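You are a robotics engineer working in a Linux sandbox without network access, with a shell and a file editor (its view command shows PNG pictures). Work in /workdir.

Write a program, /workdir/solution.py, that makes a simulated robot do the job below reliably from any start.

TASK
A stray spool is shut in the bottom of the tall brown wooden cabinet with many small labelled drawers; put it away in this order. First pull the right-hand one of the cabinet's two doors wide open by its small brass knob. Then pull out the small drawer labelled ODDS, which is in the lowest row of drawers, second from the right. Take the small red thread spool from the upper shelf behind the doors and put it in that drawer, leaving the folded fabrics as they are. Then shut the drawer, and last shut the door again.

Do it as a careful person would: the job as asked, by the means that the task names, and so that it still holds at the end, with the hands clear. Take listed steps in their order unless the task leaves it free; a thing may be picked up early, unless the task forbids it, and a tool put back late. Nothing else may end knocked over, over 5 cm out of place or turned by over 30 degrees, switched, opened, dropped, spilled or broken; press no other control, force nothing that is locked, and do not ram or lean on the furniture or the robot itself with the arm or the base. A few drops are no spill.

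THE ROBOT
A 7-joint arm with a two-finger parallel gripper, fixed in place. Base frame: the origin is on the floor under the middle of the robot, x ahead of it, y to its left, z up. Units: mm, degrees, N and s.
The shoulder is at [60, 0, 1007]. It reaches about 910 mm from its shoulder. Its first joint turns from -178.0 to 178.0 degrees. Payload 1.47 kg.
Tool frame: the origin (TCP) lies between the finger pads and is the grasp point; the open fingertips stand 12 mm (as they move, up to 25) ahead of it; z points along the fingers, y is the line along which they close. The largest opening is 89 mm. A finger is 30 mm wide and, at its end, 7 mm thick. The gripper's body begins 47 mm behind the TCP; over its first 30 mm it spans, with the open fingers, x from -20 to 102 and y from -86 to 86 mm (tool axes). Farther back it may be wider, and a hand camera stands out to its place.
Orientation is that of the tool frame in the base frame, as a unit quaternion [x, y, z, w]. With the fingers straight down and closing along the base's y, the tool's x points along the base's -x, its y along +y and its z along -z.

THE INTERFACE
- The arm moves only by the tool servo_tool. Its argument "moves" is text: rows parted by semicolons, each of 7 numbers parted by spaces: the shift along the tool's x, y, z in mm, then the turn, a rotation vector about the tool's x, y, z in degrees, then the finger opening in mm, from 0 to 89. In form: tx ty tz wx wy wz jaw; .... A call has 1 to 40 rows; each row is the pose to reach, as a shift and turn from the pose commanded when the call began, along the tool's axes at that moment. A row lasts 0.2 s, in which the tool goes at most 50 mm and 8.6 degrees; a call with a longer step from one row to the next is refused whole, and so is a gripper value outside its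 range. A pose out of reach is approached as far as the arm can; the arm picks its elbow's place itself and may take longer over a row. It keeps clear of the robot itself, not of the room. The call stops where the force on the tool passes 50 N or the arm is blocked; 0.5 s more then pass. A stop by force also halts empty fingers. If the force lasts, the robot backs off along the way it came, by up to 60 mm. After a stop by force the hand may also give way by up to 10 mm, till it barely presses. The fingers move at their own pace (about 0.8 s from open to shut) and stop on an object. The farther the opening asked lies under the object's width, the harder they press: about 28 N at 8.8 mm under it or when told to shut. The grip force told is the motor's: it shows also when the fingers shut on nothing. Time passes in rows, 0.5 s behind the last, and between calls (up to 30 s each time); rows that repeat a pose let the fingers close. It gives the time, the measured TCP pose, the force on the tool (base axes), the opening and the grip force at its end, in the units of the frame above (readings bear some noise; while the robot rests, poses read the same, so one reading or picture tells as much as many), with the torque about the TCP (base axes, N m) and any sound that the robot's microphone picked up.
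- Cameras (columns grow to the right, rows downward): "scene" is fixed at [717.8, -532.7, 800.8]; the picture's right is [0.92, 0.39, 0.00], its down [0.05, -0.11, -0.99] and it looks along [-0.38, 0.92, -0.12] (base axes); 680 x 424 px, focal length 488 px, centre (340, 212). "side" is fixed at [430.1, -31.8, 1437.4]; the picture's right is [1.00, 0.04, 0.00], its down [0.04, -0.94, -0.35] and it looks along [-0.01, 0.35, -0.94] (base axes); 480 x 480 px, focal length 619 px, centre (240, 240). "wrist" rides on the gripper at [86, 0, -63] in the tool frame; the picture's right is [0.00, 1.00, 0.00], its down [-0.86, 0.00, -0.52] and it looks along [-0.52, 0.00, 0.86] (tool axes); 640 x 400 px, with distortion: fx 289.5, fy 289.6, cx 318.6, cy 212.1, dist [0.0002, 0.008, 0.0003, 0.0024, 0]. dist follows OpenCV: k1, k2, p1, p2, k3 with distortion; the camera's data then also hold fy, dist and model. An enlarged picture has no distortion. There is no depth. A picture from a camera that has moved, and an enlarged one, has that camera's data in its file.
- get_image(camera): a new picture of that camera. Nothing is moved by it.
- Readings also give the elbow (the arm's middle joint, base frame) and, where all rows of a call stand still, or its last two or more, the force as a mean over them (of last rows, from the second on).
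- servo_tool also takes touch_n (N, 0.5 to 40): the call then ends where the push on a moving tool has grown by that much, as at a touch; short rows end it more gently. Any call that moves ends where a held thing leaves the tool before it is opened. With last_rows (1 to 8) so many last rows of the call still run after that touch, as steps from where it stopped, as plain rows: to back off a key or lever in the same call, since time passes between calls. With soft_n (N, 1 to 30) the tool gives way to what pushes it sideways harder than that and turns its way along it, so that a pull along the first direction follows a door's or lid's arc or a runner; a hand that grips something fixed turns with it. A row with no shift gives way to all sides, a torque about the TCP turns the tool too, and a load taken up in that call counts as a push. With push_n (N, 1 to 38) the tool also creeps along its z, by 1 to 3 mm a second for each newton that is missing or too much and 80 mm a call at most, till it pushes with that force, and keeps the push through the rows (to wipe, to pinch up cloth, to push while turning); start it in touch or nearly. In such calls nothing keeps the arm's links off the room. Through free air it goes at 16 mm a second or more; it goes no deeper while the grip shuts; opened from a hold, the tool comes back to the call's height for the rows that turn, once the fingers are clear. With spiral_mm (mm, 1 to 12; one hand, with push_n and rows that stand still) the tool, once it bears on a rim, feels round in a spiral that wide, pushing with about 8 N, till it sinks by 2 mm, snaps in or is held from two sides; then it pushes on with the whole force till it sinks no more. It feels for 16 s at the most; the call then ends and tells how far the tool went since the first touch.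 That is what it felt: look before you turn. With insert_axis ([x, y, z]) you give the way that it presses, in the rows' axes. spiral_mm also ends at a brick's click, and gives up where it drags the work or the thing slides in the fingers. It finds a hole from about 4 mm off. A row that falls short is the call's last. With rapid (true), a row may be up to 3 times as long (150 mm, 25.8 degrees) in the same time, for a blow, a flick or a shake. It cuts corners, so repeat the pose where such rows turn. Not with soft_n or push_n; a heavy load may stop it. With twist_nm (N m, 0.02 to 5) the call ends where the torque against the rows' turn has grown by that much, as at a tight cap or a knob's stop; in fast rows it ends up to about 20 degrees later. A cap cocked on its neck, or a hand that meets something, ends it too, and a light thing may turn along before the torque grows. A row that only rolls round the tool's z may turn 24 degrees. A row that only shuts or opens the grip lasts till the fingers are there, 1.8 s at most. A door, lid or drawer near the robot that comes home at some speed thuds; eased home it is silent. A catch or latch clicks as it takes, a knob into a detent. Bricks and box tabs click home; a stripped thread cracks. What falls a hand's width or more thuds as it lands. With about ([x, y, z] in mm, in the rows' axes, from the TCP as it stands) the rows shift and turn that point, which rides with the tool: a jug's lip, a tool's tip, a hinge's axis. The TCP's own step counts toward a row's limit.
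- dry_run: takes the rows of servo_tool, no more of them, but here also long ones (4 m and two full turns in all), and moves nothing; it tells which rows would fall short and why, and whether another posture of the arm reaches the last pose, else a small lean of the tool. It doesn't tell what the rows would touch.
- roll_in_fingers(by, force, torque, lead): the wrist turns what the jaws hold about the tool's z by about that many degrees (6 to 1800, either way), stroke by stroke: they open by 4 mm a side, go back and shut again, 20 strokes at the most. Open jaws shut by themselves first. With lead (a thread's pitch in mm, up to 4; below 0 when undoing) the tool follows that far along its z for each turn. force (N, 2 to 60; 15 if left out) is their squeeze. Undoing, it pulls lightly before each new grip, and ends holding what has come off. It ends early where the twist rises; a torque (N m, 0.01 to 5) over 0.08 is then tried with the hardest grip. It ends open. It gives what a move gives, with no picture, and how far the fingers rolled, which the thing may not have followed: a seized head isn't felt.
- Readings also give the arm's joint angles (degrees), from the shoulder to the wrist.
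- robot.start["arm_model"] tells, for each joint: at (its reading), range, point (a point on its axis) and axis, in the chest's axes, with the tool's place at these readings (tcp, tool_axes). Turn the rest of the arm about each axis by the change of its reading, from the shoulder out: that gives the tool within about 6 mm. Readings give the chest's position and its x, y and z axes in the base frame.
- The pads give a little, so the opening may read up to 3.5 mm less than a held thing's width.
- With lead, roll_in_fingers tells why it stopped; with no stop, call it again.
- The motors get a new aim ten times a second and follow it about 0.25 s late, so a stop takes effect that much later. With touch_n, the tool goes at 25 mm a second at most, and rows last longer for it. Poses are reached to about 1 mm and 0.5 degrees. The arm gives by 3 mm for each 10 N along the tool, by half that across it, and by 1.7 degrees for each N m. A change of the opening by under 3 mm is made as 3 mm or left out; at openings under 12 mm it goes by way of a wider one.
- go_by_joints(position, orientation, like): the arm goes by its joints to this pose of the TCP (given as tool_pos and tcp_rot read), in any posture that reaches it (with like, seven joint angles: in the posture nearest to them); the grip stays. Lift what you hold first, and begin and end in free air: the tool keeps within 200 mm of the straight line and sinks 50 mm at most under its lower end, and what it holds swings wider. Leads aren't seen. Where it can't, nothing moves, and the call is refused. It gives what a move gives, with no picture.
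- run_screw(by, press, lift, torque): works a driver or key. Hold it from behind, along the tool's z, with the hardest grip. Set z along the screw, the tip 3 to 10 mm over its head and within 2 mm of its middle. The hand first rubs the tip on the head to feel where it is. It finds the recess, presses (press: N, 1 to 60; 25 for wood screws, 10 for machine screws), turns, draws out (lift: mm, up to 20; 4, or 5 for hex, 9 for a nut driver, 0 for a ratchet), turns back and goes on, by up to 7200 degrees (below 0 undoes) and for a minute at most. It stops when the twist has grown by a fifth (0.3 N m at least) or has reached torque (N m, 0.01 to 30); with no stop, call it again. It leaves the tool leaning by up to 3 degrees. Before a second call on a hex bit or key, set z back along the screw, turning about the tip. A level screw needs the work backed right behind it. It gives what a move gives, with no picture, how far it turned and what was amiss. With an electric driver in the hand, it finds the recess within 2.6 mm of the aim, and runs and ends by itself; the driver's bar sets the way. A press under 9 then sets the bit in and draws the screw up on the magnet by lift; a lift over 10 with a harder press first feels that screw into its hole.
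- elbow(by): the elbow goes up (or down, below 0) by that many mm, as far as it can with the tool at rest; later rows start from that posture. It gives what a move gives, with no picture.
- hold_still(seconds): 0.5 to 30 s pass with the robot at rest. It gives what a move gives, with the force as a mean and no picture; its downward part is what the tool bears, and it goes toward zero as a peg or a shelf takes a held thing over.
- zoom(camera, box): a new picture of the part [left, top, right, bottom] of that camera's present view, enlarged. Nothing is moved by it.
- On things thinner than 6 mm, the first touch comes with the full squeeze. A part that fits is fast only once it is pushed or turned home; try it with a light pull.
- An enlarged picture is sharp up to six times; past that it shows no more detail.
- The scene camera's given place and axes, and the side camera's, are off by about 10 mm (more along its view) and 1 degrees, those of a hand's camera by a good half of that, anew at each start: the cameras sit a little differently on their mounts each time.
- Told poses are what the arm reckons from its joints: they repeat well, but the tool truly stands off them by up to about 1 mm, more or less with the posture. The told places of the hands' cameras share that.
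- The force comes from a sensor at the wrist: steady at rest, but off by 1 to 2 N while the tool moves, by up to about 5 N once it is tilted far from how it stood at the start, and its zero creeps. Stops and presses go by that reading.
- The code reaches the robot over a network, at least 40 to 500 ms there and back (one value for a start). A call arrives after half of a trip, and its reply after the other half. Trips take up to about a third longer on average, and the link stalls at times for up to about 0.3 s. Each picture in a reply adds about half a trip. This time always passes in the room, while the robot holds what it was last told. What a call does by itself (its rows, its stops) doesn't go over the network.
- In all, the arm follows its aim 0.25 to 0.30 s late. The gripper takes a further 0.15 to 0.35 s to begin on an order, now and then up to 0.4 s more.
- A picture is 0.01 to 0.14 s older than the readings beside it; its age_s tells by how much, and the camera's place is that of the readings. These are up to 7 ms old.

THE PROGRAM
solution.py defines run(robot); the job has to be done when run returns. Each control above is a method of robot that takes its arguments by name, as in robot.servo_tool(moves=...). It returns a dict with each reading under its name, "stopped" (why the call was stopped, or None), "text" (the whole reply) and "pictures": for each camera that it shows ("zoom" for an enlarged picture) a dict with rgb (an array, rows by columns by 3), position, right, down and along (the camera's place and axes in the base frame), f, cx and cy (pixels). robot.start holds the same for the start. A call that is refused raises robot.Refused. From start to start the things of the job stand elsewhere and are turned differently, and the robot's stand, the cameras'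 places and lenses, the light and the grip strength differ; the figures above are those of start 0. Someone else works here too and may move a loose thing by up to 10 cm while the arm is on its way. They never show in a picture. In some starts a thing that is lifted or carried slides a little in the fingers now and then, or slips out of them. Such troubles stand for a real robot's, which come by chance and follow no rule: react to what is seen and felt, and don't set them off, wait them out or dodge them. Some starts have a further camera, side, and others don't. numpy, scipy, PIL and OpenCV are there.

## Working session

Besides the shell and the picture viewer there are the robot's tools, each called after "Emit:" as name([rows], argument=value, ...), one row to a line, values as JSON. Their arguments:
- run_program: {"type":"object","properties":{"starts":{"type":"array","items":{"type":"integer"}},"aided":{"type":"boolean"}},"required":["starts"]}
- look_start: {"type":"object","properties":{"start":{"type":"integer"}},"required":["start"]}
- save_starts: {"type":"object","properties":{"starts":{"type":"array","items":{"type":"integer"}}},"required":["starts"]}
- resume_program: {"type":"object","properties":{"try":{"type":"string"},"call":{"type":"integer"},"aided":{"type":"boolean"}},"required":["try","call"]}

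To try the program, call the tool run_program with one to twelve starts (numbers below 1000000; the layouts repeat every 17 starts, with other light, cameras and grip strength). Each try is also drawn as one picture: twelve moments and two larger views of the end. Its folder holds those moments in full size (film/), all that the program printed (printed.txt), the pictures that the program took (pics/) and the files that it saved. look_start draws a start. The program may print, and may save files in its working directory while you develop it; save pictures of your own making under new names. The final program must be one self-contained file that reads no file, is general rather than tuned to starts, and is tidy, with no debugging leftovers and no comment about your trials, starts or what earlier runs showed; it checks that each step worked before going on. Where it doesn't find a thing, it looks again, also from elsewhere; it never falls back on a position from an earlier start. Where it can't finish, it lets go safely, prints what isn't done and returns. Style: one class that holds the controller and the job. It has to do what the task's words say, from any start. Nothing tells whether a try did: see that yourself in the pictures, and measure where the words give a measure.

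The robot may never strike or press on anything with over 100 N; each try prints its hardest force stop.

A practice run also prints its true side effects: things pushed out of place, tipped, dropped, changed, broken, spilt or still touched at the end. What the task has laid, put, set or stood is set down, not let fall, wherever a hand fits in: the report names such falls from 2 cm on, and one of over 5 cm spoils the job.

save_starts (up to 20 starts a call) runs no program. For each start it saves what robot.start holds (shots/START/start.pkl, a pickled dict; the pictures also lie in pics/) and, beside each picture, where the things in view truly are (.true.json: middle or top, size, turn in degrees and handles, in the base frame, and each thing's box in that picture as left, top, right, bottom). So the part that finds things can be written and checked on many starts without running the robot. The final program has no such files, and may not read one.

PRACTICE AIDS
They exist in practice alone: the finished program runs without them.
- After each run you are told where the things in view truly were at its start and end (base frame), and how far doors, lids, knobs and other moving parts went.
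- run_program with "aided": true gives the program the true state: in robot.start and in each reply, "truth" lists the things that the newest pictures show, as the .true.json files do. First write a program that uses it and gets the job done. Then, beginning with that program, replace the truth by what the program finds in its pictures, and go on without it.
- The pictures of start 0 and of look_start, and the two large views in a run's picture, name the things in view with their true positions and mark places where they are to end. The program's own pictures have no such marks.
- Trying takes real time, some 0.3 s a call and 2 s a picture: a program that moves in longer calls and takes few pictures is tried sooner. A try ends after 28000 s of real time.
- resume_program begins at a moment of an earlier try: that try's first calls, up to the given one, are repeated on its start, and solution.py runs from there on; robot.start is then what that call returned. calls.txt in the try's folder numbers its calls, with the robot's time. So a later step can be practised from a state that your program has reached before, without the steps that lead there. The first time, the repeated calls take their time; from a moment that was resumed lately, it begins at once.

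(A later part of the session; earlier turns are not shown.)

Emit:
run_program(starts=[340,341,342,343,344,345,346,347,348])

```text
start 340: the program ran to its end; ended at 247 s after 158 calls; force stops 0; side effects: none; picture: runs/033_start340/film.png
truly, at the start (base frame, mm): button cabinet right door middle [618.0, 335.0, 381.0], turned to 0.0 degrees (shut 0.0, open 100.0); odds drawer middle [646.0, 406.0, 728.0], slid to 0.0 (shut 0.0, open 144.0); white large button drawer middle [392.0, 661.0, 898.0], slid to 0.0 (shut 0.0, open 144.0); bobbins drawer middle [392.0, 661.0, 813.0], slid to 0.0 (shut 0.0, open 144.0); grey large button drawer middle [476.0, 576.0, 898.0], slid to 0.0 (shut 0.0, open 144.0); blanks drawer middle [476.0, 576.0, 813.0], slid to 0.0 (shut 0.0, open 144.0); blue large button drawer middle [392.0, 661.0, 983.0], slid to 0.0 (shut 0.0, open 144.0); purple large button drawer middle [476.0, 576.0, 983.0], slid to 0.0 (shut 0.0, open 144.0); floss drawer middle [392.0, 661.0, 728.0], slid to 0.0 (shut 0.0, open 144.0); spools drawer middle [476.0, 576.0, 728.0], slid to 0.0 (shut 0.0, open 144.0); pink large button drawer middle [392.0, 661.0, 1068.0], slid to 0.0 (shut 0.0, open 144.0)
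truly, at the end (base frame, mm): button cabinet right door middle [618.0, 335.0, 381.0], turned to 0.0 degrees (shut 0.0, open 100.0); odds drawer middle [646.0, 406.0, 728.0], slid to 0.0 (shut 0.0, open 144.0); chalk drawer middle [561.0, 491.0, 813.0], slid to 0.0 (shut 0.0, open 144.0); black large button drawer middle [561.0, 491.0, 898.0], slid to 0.0 (shut 0.0, open 144.0); tapes drawer middle [646.0, 406.0, 813.0], slid to 0.0 (shut 0.0, open 144.0); thimbles drawer middle [646.0, 406.0, 898.0], slid to 0.0 (shut 0.0, open 144.0); spares drawer middle [561.0, 491.0, 728.0], slid to 0.0 (shut 0.0, open 144.0); brown large button drawer middle [561.0, 491.0, 983.0], slid to 0.0 (shut 0.0, open 144.0); blanks drawer middle [476.0, 576.0, 813.0], slid to 0.0 (shut 0.0, open 144.0); grey large button drawer middle [476.0, 576.0, 898.0], slid to 0.0 (shut 0.0, open 144.0); beige large button drawer middle [646.0, 406.0, 983.0], slid to 0.0 (shut 0.0, open 144.0); spools drawer middle [476.0, 576.0, 728.0], slid to 0.0 (shut 0.0, open 144.0); purple large button drawer middle [476.0, 576.0, 983.0], slid to 0.0 (shut 0.0, open 144.0); yellow large button drawer middle [561.0, 491.0, 1068.0], slid to 0.0 (shut 0.0, open 144.0); tabs drawer middle [731.0, 321.0, 813.0], slid to 0.0 (shut 0.0, open 144.0); snaps drawer middle [731.0, 321.0, 898.0], slid to 0.0 (shut 0.0, open 144.0)
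truly, parts that move: button cabinet right door turns from 0 (shut) to 100 (open) degrees: 0 at the start, 0 to 95.7 on the way, 0 at the end; odds drawer slides from 0 (shut) to 144 (open) mm: 0 at the start, 0 to 137.8 on the way, 0 at the end; white large button drawer slides from 0 (shut) to 144 (open) mm: 0 at the start, 0 to 0 on the way, 0 at the end; bobbins drawer slides from 0 (shut) to 144 (open) mm: 0 at the start, 0 to 0 on the way, 0 at the end; grey large button drawer slides from 0 (shut) to 144 (open) mm: 0 at the start, 0 to 0 on the way, 0 at the end; blanks drawer slides from 0 (shut) to 144 (open) mm: 0 at the start, 0 to 0 on the way, 0 at the end; blue large button drawer slides from 0 (shut) to 144 (open) mm: 0 at the start, 0 to 0 on the way, 0 at the end; purple large button drawer slides from 0 (shut) to 144 (open) mm: 0 at the start, 0 to 0 on the way, 0 at the end
The spool is in the drawer ODDS; the drawer and the door are shut.

start 341: the program ran to its end; ended at 342 s after 187 calls; force stops 0; side effects: none; picture: runs/033_start341/film.png
truly, at the start (base frame, mm): button cabinet right door middle [618.0, 335.0, 381.0], turned to 0.0 degrees (shut 0.0, open 100.0); odds drawer middle [646.0, 406.0, 728.0], slid to 0.0 (shut 0.0, open 144.0); black large button drawer middle [562.0, 491.0, 898.0], slid to 0.0 (shut 0.0, open 144.0); chalk drawer middle [562.0, 491.0, 813.0], slid to 0.0 (shut 0.0, open 144.0); brown large button drawer middle [562.0, 491.0, 983.0], slid to 0.0 (shut 0.0, open 144.0); thimbles drawer middle [646.0, 406.0, 898.0], slid to 0.0 (shut 0.0, open 144.0); tapes drawer middle [646.0, 406.0, 813.0], slid to 0.0 (shut 0.0, open 144.0); grey large button drawer middle [477.0, 576.0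, 898.0], slid to 0.0 (shut 0.0, open 144.0); beige large button drawer middle [646.0, 406.0, 983.0], slid to 0.0 (shut 0.0, open 144.0); blanks drawer middle [477.0, 576.0, 813.0], slid to 0.0 (shut 0.0, open 144.0); spares drawer middle [562.0, 491.0, 728.0], slid to 0.0 (shut 0.0, open 144.0); purple large button drawer middle [477.0, 576.0, 983.0], slid to 0.0 (shut 0.0, open 144.0); yellow large button drawer middle [562.0, 491.0, 1068.0], slid to 0.0 (shut 0.0, open 144.0); spools drawer middle [477.0, 576.0, 728.0], slid to 0.0 (shut 0.0, open 144.0); green large button drawer middle [646.0, 406.0, 1068.0], slid to 0.0 (shut 0.0, open 144.0); snaps drawer middle [731.0, 321.0, 898.0], slid to 0.0 (shut 0.0, open 144.0)
truly, at the end (base frame, mm): button cabinet right door middle [618.0, 335.0, 381.0], turned to 0.1 degrees (shut 0.0, open 100.0); odds drawer middle [646.0, 406.0, 728.0], slid to -0.0 (shut 0.0, open 144.0); chalk drawer middle [562.0, 491.0, 813.0], slid to 0.0 (shut 0.0, open 144.0); black large button drawer middle [562.0, 491.0, 898.0], slid to 0.0 (shut 0.0, open 144.0); tapes drawer middle [646.0, 406.0, 813.0], slid to 0.0 (shut 0.0, open 144.0); thimbles drawer middle [646.0, 406.0, 898.0], slid to 0.0 (shut 0.0, open 144.0); spares drawer middle [562.0, 491.0, 728.0], slid to 0.0 (shut 0.0, open 144.0); brown large button drawer middle [562.0, 491.0, 983.0], slid to 0.0 (shut 0.0, open 144.0); blanks drawer middle [477.0, 576.0, 813.0], slid to 0.0 (shut 0.0, open 144.0); grey large button drawer middle [477.0, 576.0, 898.0], slid to 0.0 (shut 0.0, open 144.0); beige large button drawer middle [646.0, 406.0, 983.0], slid to 0.0 (shut 0.0, open 144.0); spools drawer middle [477.0, 576.0, 728.0], slid to 0.0 (shut 0.0, open 144.0); purple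 large button drawer middle [477.0, 576.0, 983.0], slid to 0.0 (shut 0.0, open 144.0); yellow large button drawer middle [562.0, 491.0, 1068.0], slid to 0.0 (shut 0.0, open 144.0); tabs drawer middle [731.0, 321.0, 813.0], slid to 0.0 (shut 0.0, open 144.0); snaps drawer middle [731.0, 321.0, 898.0], slid to 0.0 (shut 0.0, open 144.0)
truly, parts that move: button cabinet right door turns from 0 (shut) to 100 (open) degrees: 0 at the start, 0 to 95.3 on the way, 0.1 at the end; odds drawer slides from 0 (shut) to 144 (open) mm: 0 at the start, 0 to 138.3 on the way, -0 at the end; black large button drawer slides from 0 (shut) to 144 (open) mm: 0 at the start, 0 to 0 on the way, 0 at the end; chalk drawer slides from 0 (shut) to 144 (open) mm: 0 at the start, 0 to 0 on the way, 0 at the end; brown large button drawer slides from 0 (shut) to 144 (open) mm: 0 at the start, 0 to 0 on the way, 0 at the end; thimbles drawer slides from 0 (shut) to 144 (open) mm: 0 at the start, 0 to 0 on the way, 0 at the end; tapes drawer slides from 0 (shut) to 144 (open) mm: 0 at the start, 0 to 0 on the way, 0 at the end; grey large button drawer slides from 0 (shut) to 144 (open) mm: 0 at the start, 0 to 0 on the way, 0 at the end
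The spool is in the drawer ODDS; the drawer and the door are shut.

start 342: the program ran to its end; ended at 209 s after 149 calls; force stops 0; side effects: none; picture: runs/033_start342/film.png
truly, at the start (base frame, mm): button cabinet right door middle [300.0, -583.0, 381.0], turned to 0.0 degrees (shut 0.0, open 100.0); odds drawer middle [371.0, -611.0, 728.0], slid to 0.0 (shut 0.0, open 144.0); thimbles drawer middle [371.0, -611.0, 898.0], slid to 0.0 (shut 0.0, open 144.0); tapes drawer middle [371.0, -611.0, 813.0], slid to 0.0 (shut 0.0, open 144.0); black large button drawer middle [456.0, -526.0, 898.0], slid to 0.0 (shut 0.0, open 144.0); chalk drawer middle [456.0, -526.0, 813.0], slid to 0.0 (shut 0.0, open 144.0); beige large button drawer middle [371.0, -611.0, 983.0], slid to 0.0 (shut 0.0, open 144.0); brown large button drawer middle [456.0, -526.0, 983.0], slid to 0.0 (shut 0.0, open 144.0); snaps drawer middle [286.0, -696.0, 898.0], slid to 0.0 (shut 0.0, open 144.0); tabs drawer middle [286.0, -696.0, 813.0], slid to 0.0 (shut 0.0, open 144.0); spares drawer middle [456.0, -526.0, 728.0], slid to 0.0 (shut 0.0, open 144.0); cream large button drawer middle [286.0, -696.0, 983.0], slid to 0.0 (shut 0.0, open 144.0); green large button drawer middle [371.0, -611.0, 1068.0], slid to 0.0 (shut 0.0, open 144.0); grey large button drawer middle [540.0, -441.0, 898.0], slid to 0.0 (shut 0.0, open 144.0); yellow large button drawer middle [456.0, -526.0, 1068.0], slid to 0.0 (shut 0.0, open 144.0); mends drawer middle [286.0, -696.0, 728.0], slid to 0.0 (shut 0.0, open 144.0)
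truly, at the end (base frame, mm): button cabinet right door middle [300.0, -583.0, 381.0], turned to 0.0 degrees (shut 0.0, open 100.0); odds drawer middle [371.0, -611.0, 728.0], slid to 0.0 (shut 0.0, open 144.0); chalk drawer middle [456.0, -526.0, 813.0], slid to 0.0 (shut 0.0, open 144.0); black large button drawer middle [456.0, -526.0, 898.0], slid to 0.0 (shut 0.0, open 144.0); tapes drawer middle [371.0, -611.0, 813.0], slid to 0.0 (shut 0.0, open 144.0); thimbles drawer middle [371.0, -611.0, 898.0], slid to 0.0 (shut 0.0, open 144.0); spares drawer middle [456.0, -526.0, 728.0], slid to 0.0 (shut 0.0, open 144.0); brown large button drawer middle [456.0, -526.0, 983.0], slid to 0.0 (shut 0.0, open 144.0); blanks drawer middle [540.0, -441.0, 813.0], slid to 0.0 (shut 0.0, open 144.0); grey large button drawer middle [540.0, -441.0, 898.0], slid to 0.0 (shut 0.0, open 144.0); beige large button drawer middle [371.0, -611.0, 983.0], slid to 0.0 (shut 0.0, open 144.0); spools drawer middle [540.0, -441.0, 728.0], slid to 0.0 (shut 0.0, open 144.0); purple large button drawer middle [540.0, -441.0, 983.0], slid to 0.0 (shut 0.0, open 144.0); yellow large button drawer middle [456.0, -526.0, 1068.0], slid to 0.0 (shut 0.0, open 144.0); tabs drawer middle [286.0, -696.0, 813.0], slid to 0.0 (shut 0.0, open 144.0); snaps drawer middle [286.0, -696.0, 898.0], slid to 0.0 (shut 0.0, open 144.0)
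truly, parts that move: button cabinet right door turns from 0 (shut) to 100 (open) degrees: 0 at the start, 0 to 96.4 on the way, 0 at the end; odds drawer slides from 0 (shut) to 144 (open) mm: 0 at the start, 0 to 138.6 on the way, 0 at the end; thimbles drawer slides from 0 (shut) to 144 (open) mm: 0 at the start, 0 to 0 on the way, 0 at the end; tapes drawer slides from 0 (shut) to 144 (open) mm: 0 at the start, 0 to 0 on the way, 0 at the end; black large button drawer slides from 0 (shut) to 144 (open) mm: 0 at the start, 0 to 0 on the way, 0 at the end; chalk drawer slides from 0 (shut) to 144 (open) mm: 0 at the start, 0 to 0 on the way, 0 at the end; beige large button drawer slides from 0 (shut) to 144 (open) mm: 0 at the start, 0 to 0 on the way, 0 at the end; brown large button drawer slides from 0 (shut) to 144 (open) mm: 0 at the start, 0 to 0 on the way, 0 at the end
The spool is in the drawer ODDS; the drawer and the door are shut.

start 343: the program ran to its end; ended at 286 s after 165 calls; force stops 0; side effects: none; picture: runs/033_start343/film.png
truly, at the start (base frame, mm): button cabinet right door middle [618.0, 265.0, 381.0], turned to 0.0 degrees (shut 0.0, open 100.0); odds drawer middle [646.0, 336.0, 728.0], slid to 0.0 (shut 0.0, open 144.0); grey large button drawer middle [477.0, 505.0, 898.0], slid to 0.0 (shut 0.0, open 144.0); purple large button drawer middle [477.0, 505.0, 983.0], slid to 0.0 (shut 0.0, open 144.0); blanks drawer middle [477.0, 505.0, 813.0], slid to 0.0 (shut 0.0, open 144.0); white large button drawer middle [392.0, 590.0, 898.0], slid to 0.0 (shut 0.0, open 144.0); black large button drawer middle [561.0, 420.0, 898.0], slid to 0.0 (shut 0.0, open 144.0); blue large button drawer middle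 [392.0, 590.0, 983.0], slid to 0.0 (shut 0.0, open 144.0); bobbins drawer middle [392.0, 590.0, 813.0], slid to 0.0 (shut 0.0, open 144.0); brown large button drawer middle [561.0, 420.0, 983.0], slid to 0.0 (shut 0.0, open 144.0); chalk drawer middle [561.0, 420.0, 813.0], slid to 0.0 (shut 0.0, open 144.0); orange large button drawer middle [477.0, 505.0, 1068.0], slid to 0.0 (shut 0.0, open 144.0); spools drawer middle [477.0, 505.0, 728.0], slid to 0.0 (shut 0.0, open 144.0); pink large button drawer middle [392.0, 590.0, 1068.0], slid to 0.0 (shut 0.0, open 144.0); floss drawer middle [392.0, 590.0, 728.0], slid to 0.0 (shut 0.0, open 144.0); yellow large button drawer middle [561.0, 420.0, 1068.0], slid to 0.0 (shut 0.0, open 144.0)
truly, at the end (base frame, mm): button cabinet right door middle [618.0, 265.0, 381.0], turned to 0.0 degrees (shut 0.0, open 100.0); odds drawer middle [646.0, 336.0, 728.0], slid to 0.1 (shut 0.0, open 144.0); chalk drawer middle [561.0, 420.0, 813.0], slid to 0.0 (shut 0.0, open 144.0); black large button drawer middle [561.0, 420.0, 898.0], slid to 0.0 (shut 0.0, open 144.0); tapes drawer middle [646.0, 336.0, 813.0], slid to 0.0 (shut 0.0, open 144.0); thimbles drawer middle [646.0, 336.0, 898.0], slid to 0.0 (shut 0.0, open 144.0); spares drawer middle [561.0, 420.0, 728.0], slid to 0.0 (shut 0.0, open 144.0); brown large button drawer middle [561.0, 420.0, 983.0], slid to 0.0 (shut 0.0, open 144.0); blanks drawer middle [477.0, 505.0, 813.0], slid to 0.0 (shut 0.0, open 144.0); grey large button drawer middle [477.0, 505.0, 898.0], slid to 0.0 (shut 0.0, open 144.0); beige large button drawer middle [646.0, 336.0, 983.0], slid to 0.0 (shut 0.0, open 144.0); spools drawer middle [477.0, 505.0, 728.0], slid to 0.0 (shut 0.0, open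 144.0); purple large button drawer middle [477.0, 505.0, 983.0], slid to 0.0 (shut 0.0, open 144.0); yellow large button drawer middle [561.0, 420.0, 1068.0], slid to 0.0 (shut 0.0, open 144.0); tabs drawer middle [731.0, 251.0, 813.0], slid to 0.0 (shut 0.0, open 144.0); snaps drawer middle [731.0, 251.0, 898.0], slid to 0.0 (shut 0.0, open 144.0)
truly, parts that move: button cabinet right door turns from 0 (shut) to 100 (open) degrees: 0 at the start, 0 to 96.2 on the way, 0 at the end; odds drawer slides from 0 (shut) to 144 (open) mm: 0 at the start, 0 to 137.2 on the way, 0.1 at the end; grey large button drawer slides from 0 (shut) to 144 (open) mm: 0 at the start, 0 to 0 on the way, 0 at the end; purple large button drawer slides from 0 (shut) to 144 (open) mm: 0 at the start, 0 to 0 on the way, 0 at the end; blanks drawer slides from 0 (shut) to 144 (open) mm: 0 at the start, 0 to 0 on the way, 0 at the end; white large button drawer slides from 0 (shut) to 144 (open) mm: 0 at the start, 0 to 0 on the way, 0 at the end; black large button drawer slides from 0 (shut) to 144 (open) mm: 0 at the start, 0 to 0 on the way, 0 at the end; blue large button drawer slides from 0 (shut) to 144 (open) mm: 0 at the start, 0 to 0 on the way, 0 at the end
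The spool is in the drawer ODDS; the drawer and the door are shut.

start 344: the program ran to its end; ended at 212 s after 151 calls; force stops 0; side effects: none; picture: runs/033_start344/film.png
truly, at the start (base frame, mm): button cabinet right door middle [618.0, 335.0, 381.0], turned to 0.0 degrees (shut 0.0, open 100.0); odds drawer middle [646.0, 406.0, 728.0], slid to 0.0 (shut 0.0, open 144.0); snaps drawer middle [731.0, 321.0, 898.0], slid to 0.0 (shut 0.0, open 144.0)
truly, at the end (base frame, mm): button cabinet right door middle [618.0, 335.0, 381.0], turned to -0.0 degrees (shut 0.0, open 100.0); odds drawer middle [646.0, 406.0, 728.0], slid to 0.0 (shut 0.0, open 144.0); chalk drawer middle [561.0, 491.0, 813.0], slid to 0.0 (shut 0.0, open 144.0); black large button drawer middle [561.0, 491.0, 898.0], slid to 0.0 (shut 0.0, open 144.0); tapes drawer middle [646.0, 406.0, 813.0], slid to 0.0 (shut 0.0, open 144.0); thimbles drawer middle [646.0, 406.0, 898.0], slid to 0.0 (shut 0.0, open 144.0); spares drawer middle [561.0, 491.0, 728.0], slid to 0.0 (shut 0.0, open 144.0); brown large button drawer middle [561.0, 491.0, 983.0], slid to 0.0 (shut 0.0, open 144.0); blanks drawer middle [476.0, 576.0, 813.0], slid to 0.0 (shut 0.0, open 144.0); grey large button drawer middle [476.0, 576.0, 898.0], slid to 0.0 (shut 0.0, open 144.0); beige large button drawer middle [646.0, 406.0, 983.0], slid to 0.0 (shut 0.0, open 144.0); spools drawer middle [476.0, 576.0, 728.0], slid to 0.0 (shut 0.0, open 144.0); purple large button drawer middle [476.0, 576.0, 983.0], slid to 0.0 (shut 0.0, open 144.0); yellow large button drawer middle [561.0, 491.0, 1068.0], slid to 0.0 (shut 0.0, open 144.0); tabs drawer middle [731.0, 321.0, 813.0], slid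 to 0.0 (shut 0.0, open 144.0); snaps drawer middle [731.0, 321.0, 898.0], slid to 0.0 (shut 0.0, open 144.0)
truly, parts that move: button cabinet right door turns from 0 (shut) to 100 (open) degrees: 0 at the start, 0 to 95.3 on the way, -0 at the end; odds drawer slides from 0 (shut) to 144 (open) mm: 0 at the start, 0 to 138.2 on the way, 0 at the end; snaps drawer slides from 0 (shut) to 144 (open) mm: 0 at the start, 0 to 0 on the way, 0 at the end; tabs drawer slides from 0 (shut) to 144 (open) mm: 0 at the start, 0 to 0 on the way, 0 at the end; mends drawer slides from 0 (shut) to 144 (open) mm: 0 at the start, 0 to 0 on the way, 0 at the end; cream large button drawer slides from 0 (shut) to 144 (open) mm: 0 at the start, 0 to 0 on the way, 0 at the end; tapes drawer slides from 0 (shut) to 144 (open) mm: 0 at the start, 0 to 0 on the way, 0 at the end; thimbles drawer slides from 0 (shut) to 144 (open) mm: 0 at the start, 0 to 0 on the way, 0 at the end
The spool is in the drawer ODDS; the drawer and the door are shut.

start 345: the program ran to its end; ended at 281 s after 167 calls; force stops 0; side effects: none; picture: runs/033_start345/film.png
truly, at the start (base frame, mm): button cabinet right door middle [653.0, 300.0, 381.0], turned to 0.0 degrees (shut 0.0, open 100.0); odds drawer middle [682.0, 371.0, 728.0], slid to 0.0 (shut 0.0, open 144.0); black large button drawer middle [597.0, 456.0, 898.0], slid to 0.0 (shut 0.0, open 144.0); chalk drawer middle [597.0, 456.0, 813.0], slid to 0.0 (shut 0.0, open 144.0); grey large button drawer middle [512.0, 540.0, 898.0], slid to 0.0 (shut 0.0, open 144.0); blanks drawer middle [512.0, 540.0, 813.0], slid to 0.0 (shut 0.0, open 144.0); brown large button drawer middle [597.0, 456.0, 983.0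], slid to 0.0 (shut 0.0, open 144.0); spares drawer middle [597.0, 456.0, 728.0], slid to 0.0 (shut 0.0, open 144.0); purple large button drawer middle [512.0, 540.0, 983.0], slid to 0.0 (shut 0.0, open 144.0); thimbles drawer middle [682.0, 371.0, 898.0], slid to 0.0 (shut 0.0, open 144.0); tapes drawer middle [682.0, 371.0, 813.0], slid to 0.0 (shut 0.0, open 144.0); spools drawer middle [512.0, 540.0, 728.0], slid to 0.0 (shut 0.0, open 144.0); beige large button drawer middle [682.0, 371.0, 983.0], slid to 0.0 (shut 0.0, open 144.0); yellow large button drawer middle [597.0, 456.0, 1068.0], slid to 0.0 (shut 0.0, open 144.0); white large button drawer middle [427.0, 625.0, 898.0], slid to 0.0 (shut 0.0, open 144.0); bobbins drawer middle [427.0, 625.0, 813.0], slid to 0.0 (shut 0.0, open 144.0)
truly, at the end (base frame, mm): button cabinet right door middle [653.0, 300.0, 381.0], turned to 0.0 degrees (shut 0.0, open 100.0); odds drawer middle [682.0, 371.0, 728.0], slid to 0.0 (shut 0.0, open 144.0); chalk drawer middle [597.0, 456.0, 813.0], slid to 0.0 (shut 0.0, open 144.0); black large button drawer middle [597.0, 456.0, 898.0], slid to 0.0 (shut 0.0, open 144.0); tapes drawer middle [682.0, 371.0, 813.0], slid to 0.0 (shut 0.0, open 144.0); thimbles drawer middle [682.0, 371.0, 898.0], slid to 0.0 (shut 0.0, open 144.0); spares drawer middle [597.0, 456.0, 728.0], slid to 0.0 (shut 0.0, open 144.0); brown large button drawer middle [597.0, 456.0, 983.0], slid to 0.0 (shut 0.0, open 144.0); blanks drawer middle [512.0, 540.0, 813.0], slid to 0.0 (shut 0.0, open 144.0); grey large button drawer middle [512.0, 540.0, 898.0], slid to 0.0 (shut 0.0, open 144.0); beige large button drawer middle [682.0, 371.0, 983.0], slid to 0.0 (shut 0.0, open 144.0); spools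 drawer middle [512.0, 540.0, 728.0], slid to 0.0 (shut 0.0, open 144.0); purple large button drawer middle [512.0, 540.0, 983.0], slid to 0.0 (shut 0.0, open 144.0); yellow large button drawer middle [597.0, 456.0, 1068.0], slid to 0.0 (shut 0.0, open 144.0); tabs drawer middle [767.0, 286.0, 813.0], slid to 0.0 (shut 0.0, open 144.0); snaps drawer middle [767.0, 286.0, 898.0], slid to 0.0 (shut 0.0, open 144.0)
truly, parts that move: button cabinet right door turns from 0 (shut) to 100 (open) degrees: 0 at the start, 0 to 95.3 on the way, 0 at the end; odds drawer slides from 0 (shut) to 144 (open) mm: 0 at the start, 0 to 137.9 on the way, 0 at the end; black large button drawer slides from 0 (shut) to 144 (open) mm: 0 at the start, 0 to 0 on the way, 0 at the end; chalk drawer slides from 0 (shut) to 144 (open) mm: 0 at the start, 0 to 0 on the way, 0 at the end; grey large button drawer slides from 0 (shut) to 144 (open) mm: 0 at the start, 0 to 0 on the way, 0 at the end; blanks drawer slides from 0 (shut) to 144 (open) mm: 0 at the start, 0 to 0 on the way, 0 at the end; brown large button drawer slides from 0 (shut) to 144 (open) mm: 0 at the start, 0 to 0 on the way, 0 at the end; spares drawer slides from 0 (shut) to 144 (open) mm: 0 at the start, 0 to 0 on the way, 0 at the end
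The spool is in the drawer ODDS; the drawer and the door are shut.

start 346: the program ran to its end; ended at 219 s after 151 calls; force stops 0; side effects: none; picture: runs/033_start346/film.png
truly, at the start (base frame, mm): button cabinet right door middle [674.0, 100.0, 381.0], turned to 0.0 degrees (shut 0.0, open 100.0); odds drawer middle [744.0, 130.0, 728.0], slid to 0.0 (shut 0.0, open 144.0); cream large button drawer middle [744.0, 10.0, 983.0], slid to 0.0 (shut 0.0, open 144.0); snaps drawer middle [744.0, 10.0, 898.0], slid to 0.0 (shut 0.0, open 144.0); teal large button drawer middle [744.0, 10.0, 1068.0], slid to 0.0 (shut 0.0, open 144.0); tabs drawer middle [744.0, 10.0, 813.0], slid to 0.0 (shut 0.0, open 144.0); beige large button drawer middle [744.0, 130.0, 983.0], slid to 0.0 (shut 0.0, open 144.0); thimbles drawer middle [744.0, 130.0, 898.0], slid to 0.0 (shut 0.0, open 144.0); green large button drawer middle [744.0, 130.0, 1068.0], slid to 0.0 (shut 0.0, open 144.0); tapes drawer middle [744.0, 130.0, 813.0], slid to 0.0 (shut 0.0, open 144.0); mends drawer middle [744.0, 10.0, 728.0], slid to 0.0 (shut 0.0, open 144.0); brown large button drawer middle [744.0, 250.0, 983.0], slid to 0.0 (shut 0.0, open 144.0); black large button drawer middle [744.0, 250.0, 898.0], slid to 0.0 (shut 0.0, open 144.0); chalk drawer middle [744.0, 250.0, 813.0], slid to 0.0 (shut 0.0, open 144.0)
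truly, at the end (base frame, mm): button cabinet right door middle [674.0, 100.0, 381.0], turned to -0.0 degrees (shut 0.0, open 100.0); odds drawer middle [744.0, 130.0, 728.0], slid to 0.0 (shut 0.0, open 144.0); chalk drawer middle [744.0, 250.0, 813.0], slid to 0.0 (shut 0.0, open 144.0); black large button drawer middle [744.0, 250.0, 898.0], slid to 0.0 (shut 0.0, open 144.0); tapes drawer middle [744.0, 130.0, 813.0], slid to 0.0 (shut 0.0, open 144.0); thimbles drawer middle [744.0, 130.0, 898.0], slid to 0.0 (shut 0.0, open 144.0); spares drawer middle [744.0, 250.0, 728.0], slid to 0.0 (shut 0.0, open 144.0); brown large button drawer middle [744.0, 250.0, 983.0], slid to 0.0 (shut 0.0, open 144.0); blanks drawer middle [744.0, 370.0, 813.0], slid to 0.0 (shut 0.0, open 144.0); grey large button drawer middle [744.0, 370.0, 898.0], slid to 0.0 (shut 0.0, open 144.0); beige large button drawer middle [744.0, 130.0, 983.0], slid to 0.0 (shut 0.0, open 144.0); spools drawer middle [744.0, 370.0, 728.0], slid to 0.0 (shut 0.0, open 144.0); purple large button drawer middle [744.0, 370.0, 983.0], slid to 0.0 (shut 0.0, open 144.0); tabs drawer middle [744.0, 10.0, 813.0], slid to 0.0 (shut 0.0, open 144.0); snaps drawer middle [744.0, 10.0, 898.0], slid to 0.0 (shut 0.0, open 144.0); green large button drawer middle [744.0, 130.0, 1068.0], slid to 0.0 (shut 0.0, open 144.0)
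truly, parts that move: button cabinet right door turns from 0 (shut) to 100 (open) degrees: 0 at the start, 0 to 95 on the way, -0 at the end; odds drawer slides from 0 (shut) to 144 (open) mm: 0 at the start, 0 to 137.6 on the way, 0 at the end; cream large button drawer slides from 0 (shut) to 144 (open) mm: 0 at the start, 0 to 0 on the way, 0 at the end; snaps drawer slides from 0 (shut) to 144 (open) mm: 0 at the start, 0 to 0 on the way, 0 at the end; teal large button drawer slides from 0 (shut) to 144 (open) mm: 0 at the start, 0 to 0 on the way, 0 at the end; tabs drawer slides from 0 (shut) to 144 (open) mm: 0 at the start, 0 to 0 on the way, 0 at the end; beige large button drawer slides from 0 (shut) to 144 (open) mm: 0 at the start, 0 to 0 on the way, 0 at the end; thimbles drawer slides from 0 (shut) to 144 (open) mm: 0 at the start, 0 to 0 on the way, 0 at the end
The spool is in the drawer ODDS; the drawer and the door are shut.

start 347: the program ran to its end; ended at 244 s after 165 calls; force stops 0; side effects: none; picture: runs/033_start347/film.png
truly, at the start (base frame, mm): button cabinet right door middle [583.0, 300.0, 381.0], turned to 0.0 degrees (shut 0.0, open 100.0); odds drawer middle [611.0, 371.0, 728.0], slid to 0.0 (shut 0.0, open 144.0); thimbles drawer middle [611.0, 371.0, 898.0], slid to 0.0 (shut 0.0, open 144.0); tapes drawer middle [611.0, 371.0, 813.0], slid to 0.0 (shut 0.0, open 144.0); beige large button drawer middle [611.0, 371.0, 983.0], slid to 0.0 (shut 0.0, open 144.0); black large button drawer middle [526.0, 456.0, 898.0], slid to 0.0 (shut 0.0, open 144.0); chalk drawer middle [526.0, 456.0, 813.0], slid to 0.0 (shut 0.0, open 144.0); snaps drawer middle [696.0, 286.0, 898.0], slid to 0.0 (shut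 0.0, open 144.0); tabs drawer middle [696.0, 286.0, 813.0], slid to 0.0 (shut 0.0, open 144.0); brown large button drawer middle [526.0, 456.0, 983.0], slid to 0.0 (shut 0.0, open 144.0); cream large button drawer middle [696.0, 286.0, 983.0], slid to 0.0 (shut 0.0, open 144.0); spares drawer middle [526.0, 456.0, 728.0], slid to 0.0 (shut 0.0, open 144.0); mends drawer middle [696.0, 286.0, 728.0], slid to 0.0 (shut 0.0, open 144.0); green large button drawer middle [611.0, 371.0, 1068.0], slid to 0.0 (shut 0.0, open 144.0); yellow large button drawer middle [526.0, 456.0, 1068.0], slid to 0.0 (shut 0.0, open 144.0); grey large button drawer middle [441.0, 540.0, 898.0], slid to 0.0 (shut 0.0, open 144.0)
truly, at the end (base frame, mm): button cabinet right door middle [583.0, 300.0, 381.0], turned to 0.0 degrees (shut 0.0, open 100.0); odds drawer middle [611.0, 371.0, 728.0], slid to 0.0 (shut 0.0, open 144.0); chalk drawer middle [526.0, 456.0, 813.0], slid to 0.0 (shut 0.0, open 144.0); black large button drawer middle [526.0, 456.0, 898.0], slid to 0.0 (shut 0.0, open 144.0); tapes drawer middle [611.0, 371.0, 813.0], slid to 0.0 (shut 0.0, open 144.0); thimbles drawer middle [611.0, 371.0, 898.0], slid to 0.0 (shut 0.0, open 144.0); spares drawer middle [526.0, 456.0, 728.0], slid to 0.0 (shut 0.0, open 144.0); brown large button drawer middle [526.0, 456.0, 983.0], slid to 0.0 (shut 0.0, open 144.0); blanks drawer middle [441.0, 540.0, 813.0], slid to 0.0 (shut 0.0, open 144.0); grey large button drawer middle [441.0, 540.0, 898.0], slid to 0.0 (shut 0.0, open 144.0); beige large button drawer middle [611.0, 371.0, 983.0], slid to 0.0 (shut 0.0, open 144.0); spools drawer middle [441.0, 540.0, 728.0], slid to 0.0 (shut 0.0, open 144.0); purple large button drawer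 middle [441.0, 540.0, 983.0], slid to 0.0 (shut 0.0, open 144.0); yellow large button drawer middle [526.0, 456.0, 1068.0], slid to 0.0 (shut 0.0, open 144.0); tabs drawer middle [696.0, 286.0, 813.0], slid to 0.0 (shut 0.0, open 144.0); snaps drawer middle [696.0, 286.0, 898.0], slid to 0.0 (shut 0.0, open 144.0)
truly, parts that move: button cabinet right door turns from 0 (shut) to 100 (open) degrees: 0 at the start, 0 to 95.9 on the way, 0 at the end; odds drawer slides from 0 (shut) to 144 (open) mm: 0 at the start, 0 to 137.6 on the way, 0 at the end; thimbles drawer slides from 0 (shut) to 144 (open) mm: 0 at the start, 0 to 0 on the way, 0 at the end; tapes drawer slides from 0 (shut) to 144 (open) mm: 0 at the start, 0 to 0 on the way, 0 at the end; beige large button drawer slides from 0 (shut) to 144 (open) mm: 0 at the start, 0 to 0 on the way, 0 at the end; black large button drawer slides from 0 (shut) to 144 (open) mm: 0 at the start, 0 to 0 on the way, 0 at the end; chalk drawer slides from 0 (shut) to 144 (open) mm: 0 at the start, 0 to 0 on the way, 0 at the end; snaps drawer slides from 0 (shut) to 144 (open) mm: 0 at the start, 0 to 0 on the way, 0 at the end
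The spool is in the drawer ODDS; the drawer and the door are shut.

start 348: the program ran to its end; ended at 223 s after 152 calls; force stops 0; side effects: none; picture: runs/033_start348/film.png
truly, at the start (base frame, mm): button cabinet right door middle [547.0, 406.0, 381.0], turned to 0.0 degrees (shut 0.0, open 100.0); odds drawer middle [576.0, 477.0, 728.0], slid to 0.0 (shut 0.0, open 144.0); blue large button drawer middle [321.0, 731.0, 983.0], slid to 0.0 (shut 0.0, open 144.0); white large button drawer middle [321.0, 731.0, 898.0], slid to 0.0 (shut 0.0, open 144.0); purple large button drawer middle [406.0, 647.0, 983.0], slid to 0.0 (shut 0.0, open 144.0); grey large button drawer middle [406.0, 647.0, 898.0], slid to 0.0 (shut 0.0, open 144.0); pink large button drawer middle [321.0, 731.0, 1068.0], slid to 0.0 (shut 0.0, open 144.0); orange large button drawer middle [406.0, 647.0, 1068.0], slid to 0.0 (shut 0.0, open 144.0); bobbins drawer middle [321.0, 731.0, 813.0], slid to 0.0 (shut 0.0, open 144.0); blanks drawer middle [406.0, 647.0, 813.0], slid to 0.0 (shut 0.0, open 144.0); brown large button drawer middle [491.0, 562.0, 983.0], slid to 0.0 (shut 0.0, open 144.0); black large button drawer middle [491.0, 562.0, 898.0], slid to 0.0 (shut 0.0, open 144.0); white small button drawer middle [406.0, 647.0, 1153.0], slid to 0.0 (shut 0.0, open 144.0)
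truly, at the end (base frame, mm): button cabinet right door middle [547.0, 406.0, 381.0], turned to 0.0 degrees (shut 0.0, open 100.0); odds drawer middle [576.0, 477.0, 728.0], slid to -0.0 (shut 0.0, open 144.0); chalk drawer middle [491.0, 562.0, 813.0], slid to 0.0 (shut 0.0, open 144.0); black large button drawer middle [491.0, 562.0, 898.0], slid to 0.0 (shut 0.0, open 144.0); tapes drawer middle [576.0, 477.0, 813.0], slid to 0.0 (shut 0.0, open 144.0); thimbles drawer middle [576.0, 477.0, 898.0], slid to 0.0 (shut 0.0, open 144.0); spares drawer middle [491.0, 562.0, 728.0], slid to 0.0 (shut 0.0, open 144.0); brown large button drawer middle [491.0, 562.0, 983.0], slid to 0.0 (shut 0.0, open 144.0); blanks drawer middle [406.0, 647.0, 813.0], slid to 0.0 (shut 0.0, open 144.0); grey large button drawer middle [406.0, 647.0, 898.0], slid to 0.0 (shut 0.0, open 144.0); beige large button drawer middle [576.0, 477.0, 983.0], slid to 0.0 (shut 0.0, open 144.0); spools drawer middle [406.0, 647.0, 728.0], slid to 0.0 (shut 0.0, open 144.0); purple large button drawer middle [406.0, 647.0, 983.0], slid to 0.0 (shut 0.0, open 144.0); yellow large button drawer middle [491.0, 562.0, 1068.0], slid to 0.0 (shut 0.0, open 144.0); tabs drawer middle [660.0, 392.0, 813.0], slid to 0.0 (shut 0.0, open 144.0); snaps drawer middle [660.0, 392.0, 898.0], slid to 0.0 (shut 0.0, open 144.0)
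truly, parts that move: button cabinet right door turns from 0 (shut) to 100 (open) degrees: 0 at the start, 0 to 96.4 on the way, 0 at the end; odds drawer slides from 0 (shut) to 144 (open) mm: 0 at the start, 0 to 138.1 on the way, -0 at the end; blue large button drawer slides from 0 (shut) to 144 (open) mm: 0 at the start, 0 to 0 on the way, 0 at the end; white large button drawer slides from 0 (shut) to 144 (open) mm: 0 at the start, 0 to 0 on the way, 0 at the end; purple large button drawer slides from 0 (shut) to 144 (open) mm: 0 at the start, 0 to 0 on the way, 0 at the end; grey large button drawer slides from 0 (shut) to 144 (open) mm: 0 at the start, 0 to 0 on the way, 0 at the end; pink large button drawer slides from 0 (shut) to 144 (open) mm: 0 at the start, 0 to 0 on the way, 0 at the end; orange large button drawer slides from 0 (shut) to 144 (open) mm: 0 at the start, 0 to 0 on the way, 0 at the end
The spool is in the drawer ODDS; the drawer and the door are shut.
```

```bash
cd /workdir; md5sum solution.py
```

```text
3a601ddc0c5a049331c8422f3f3e3403  solution.py
```

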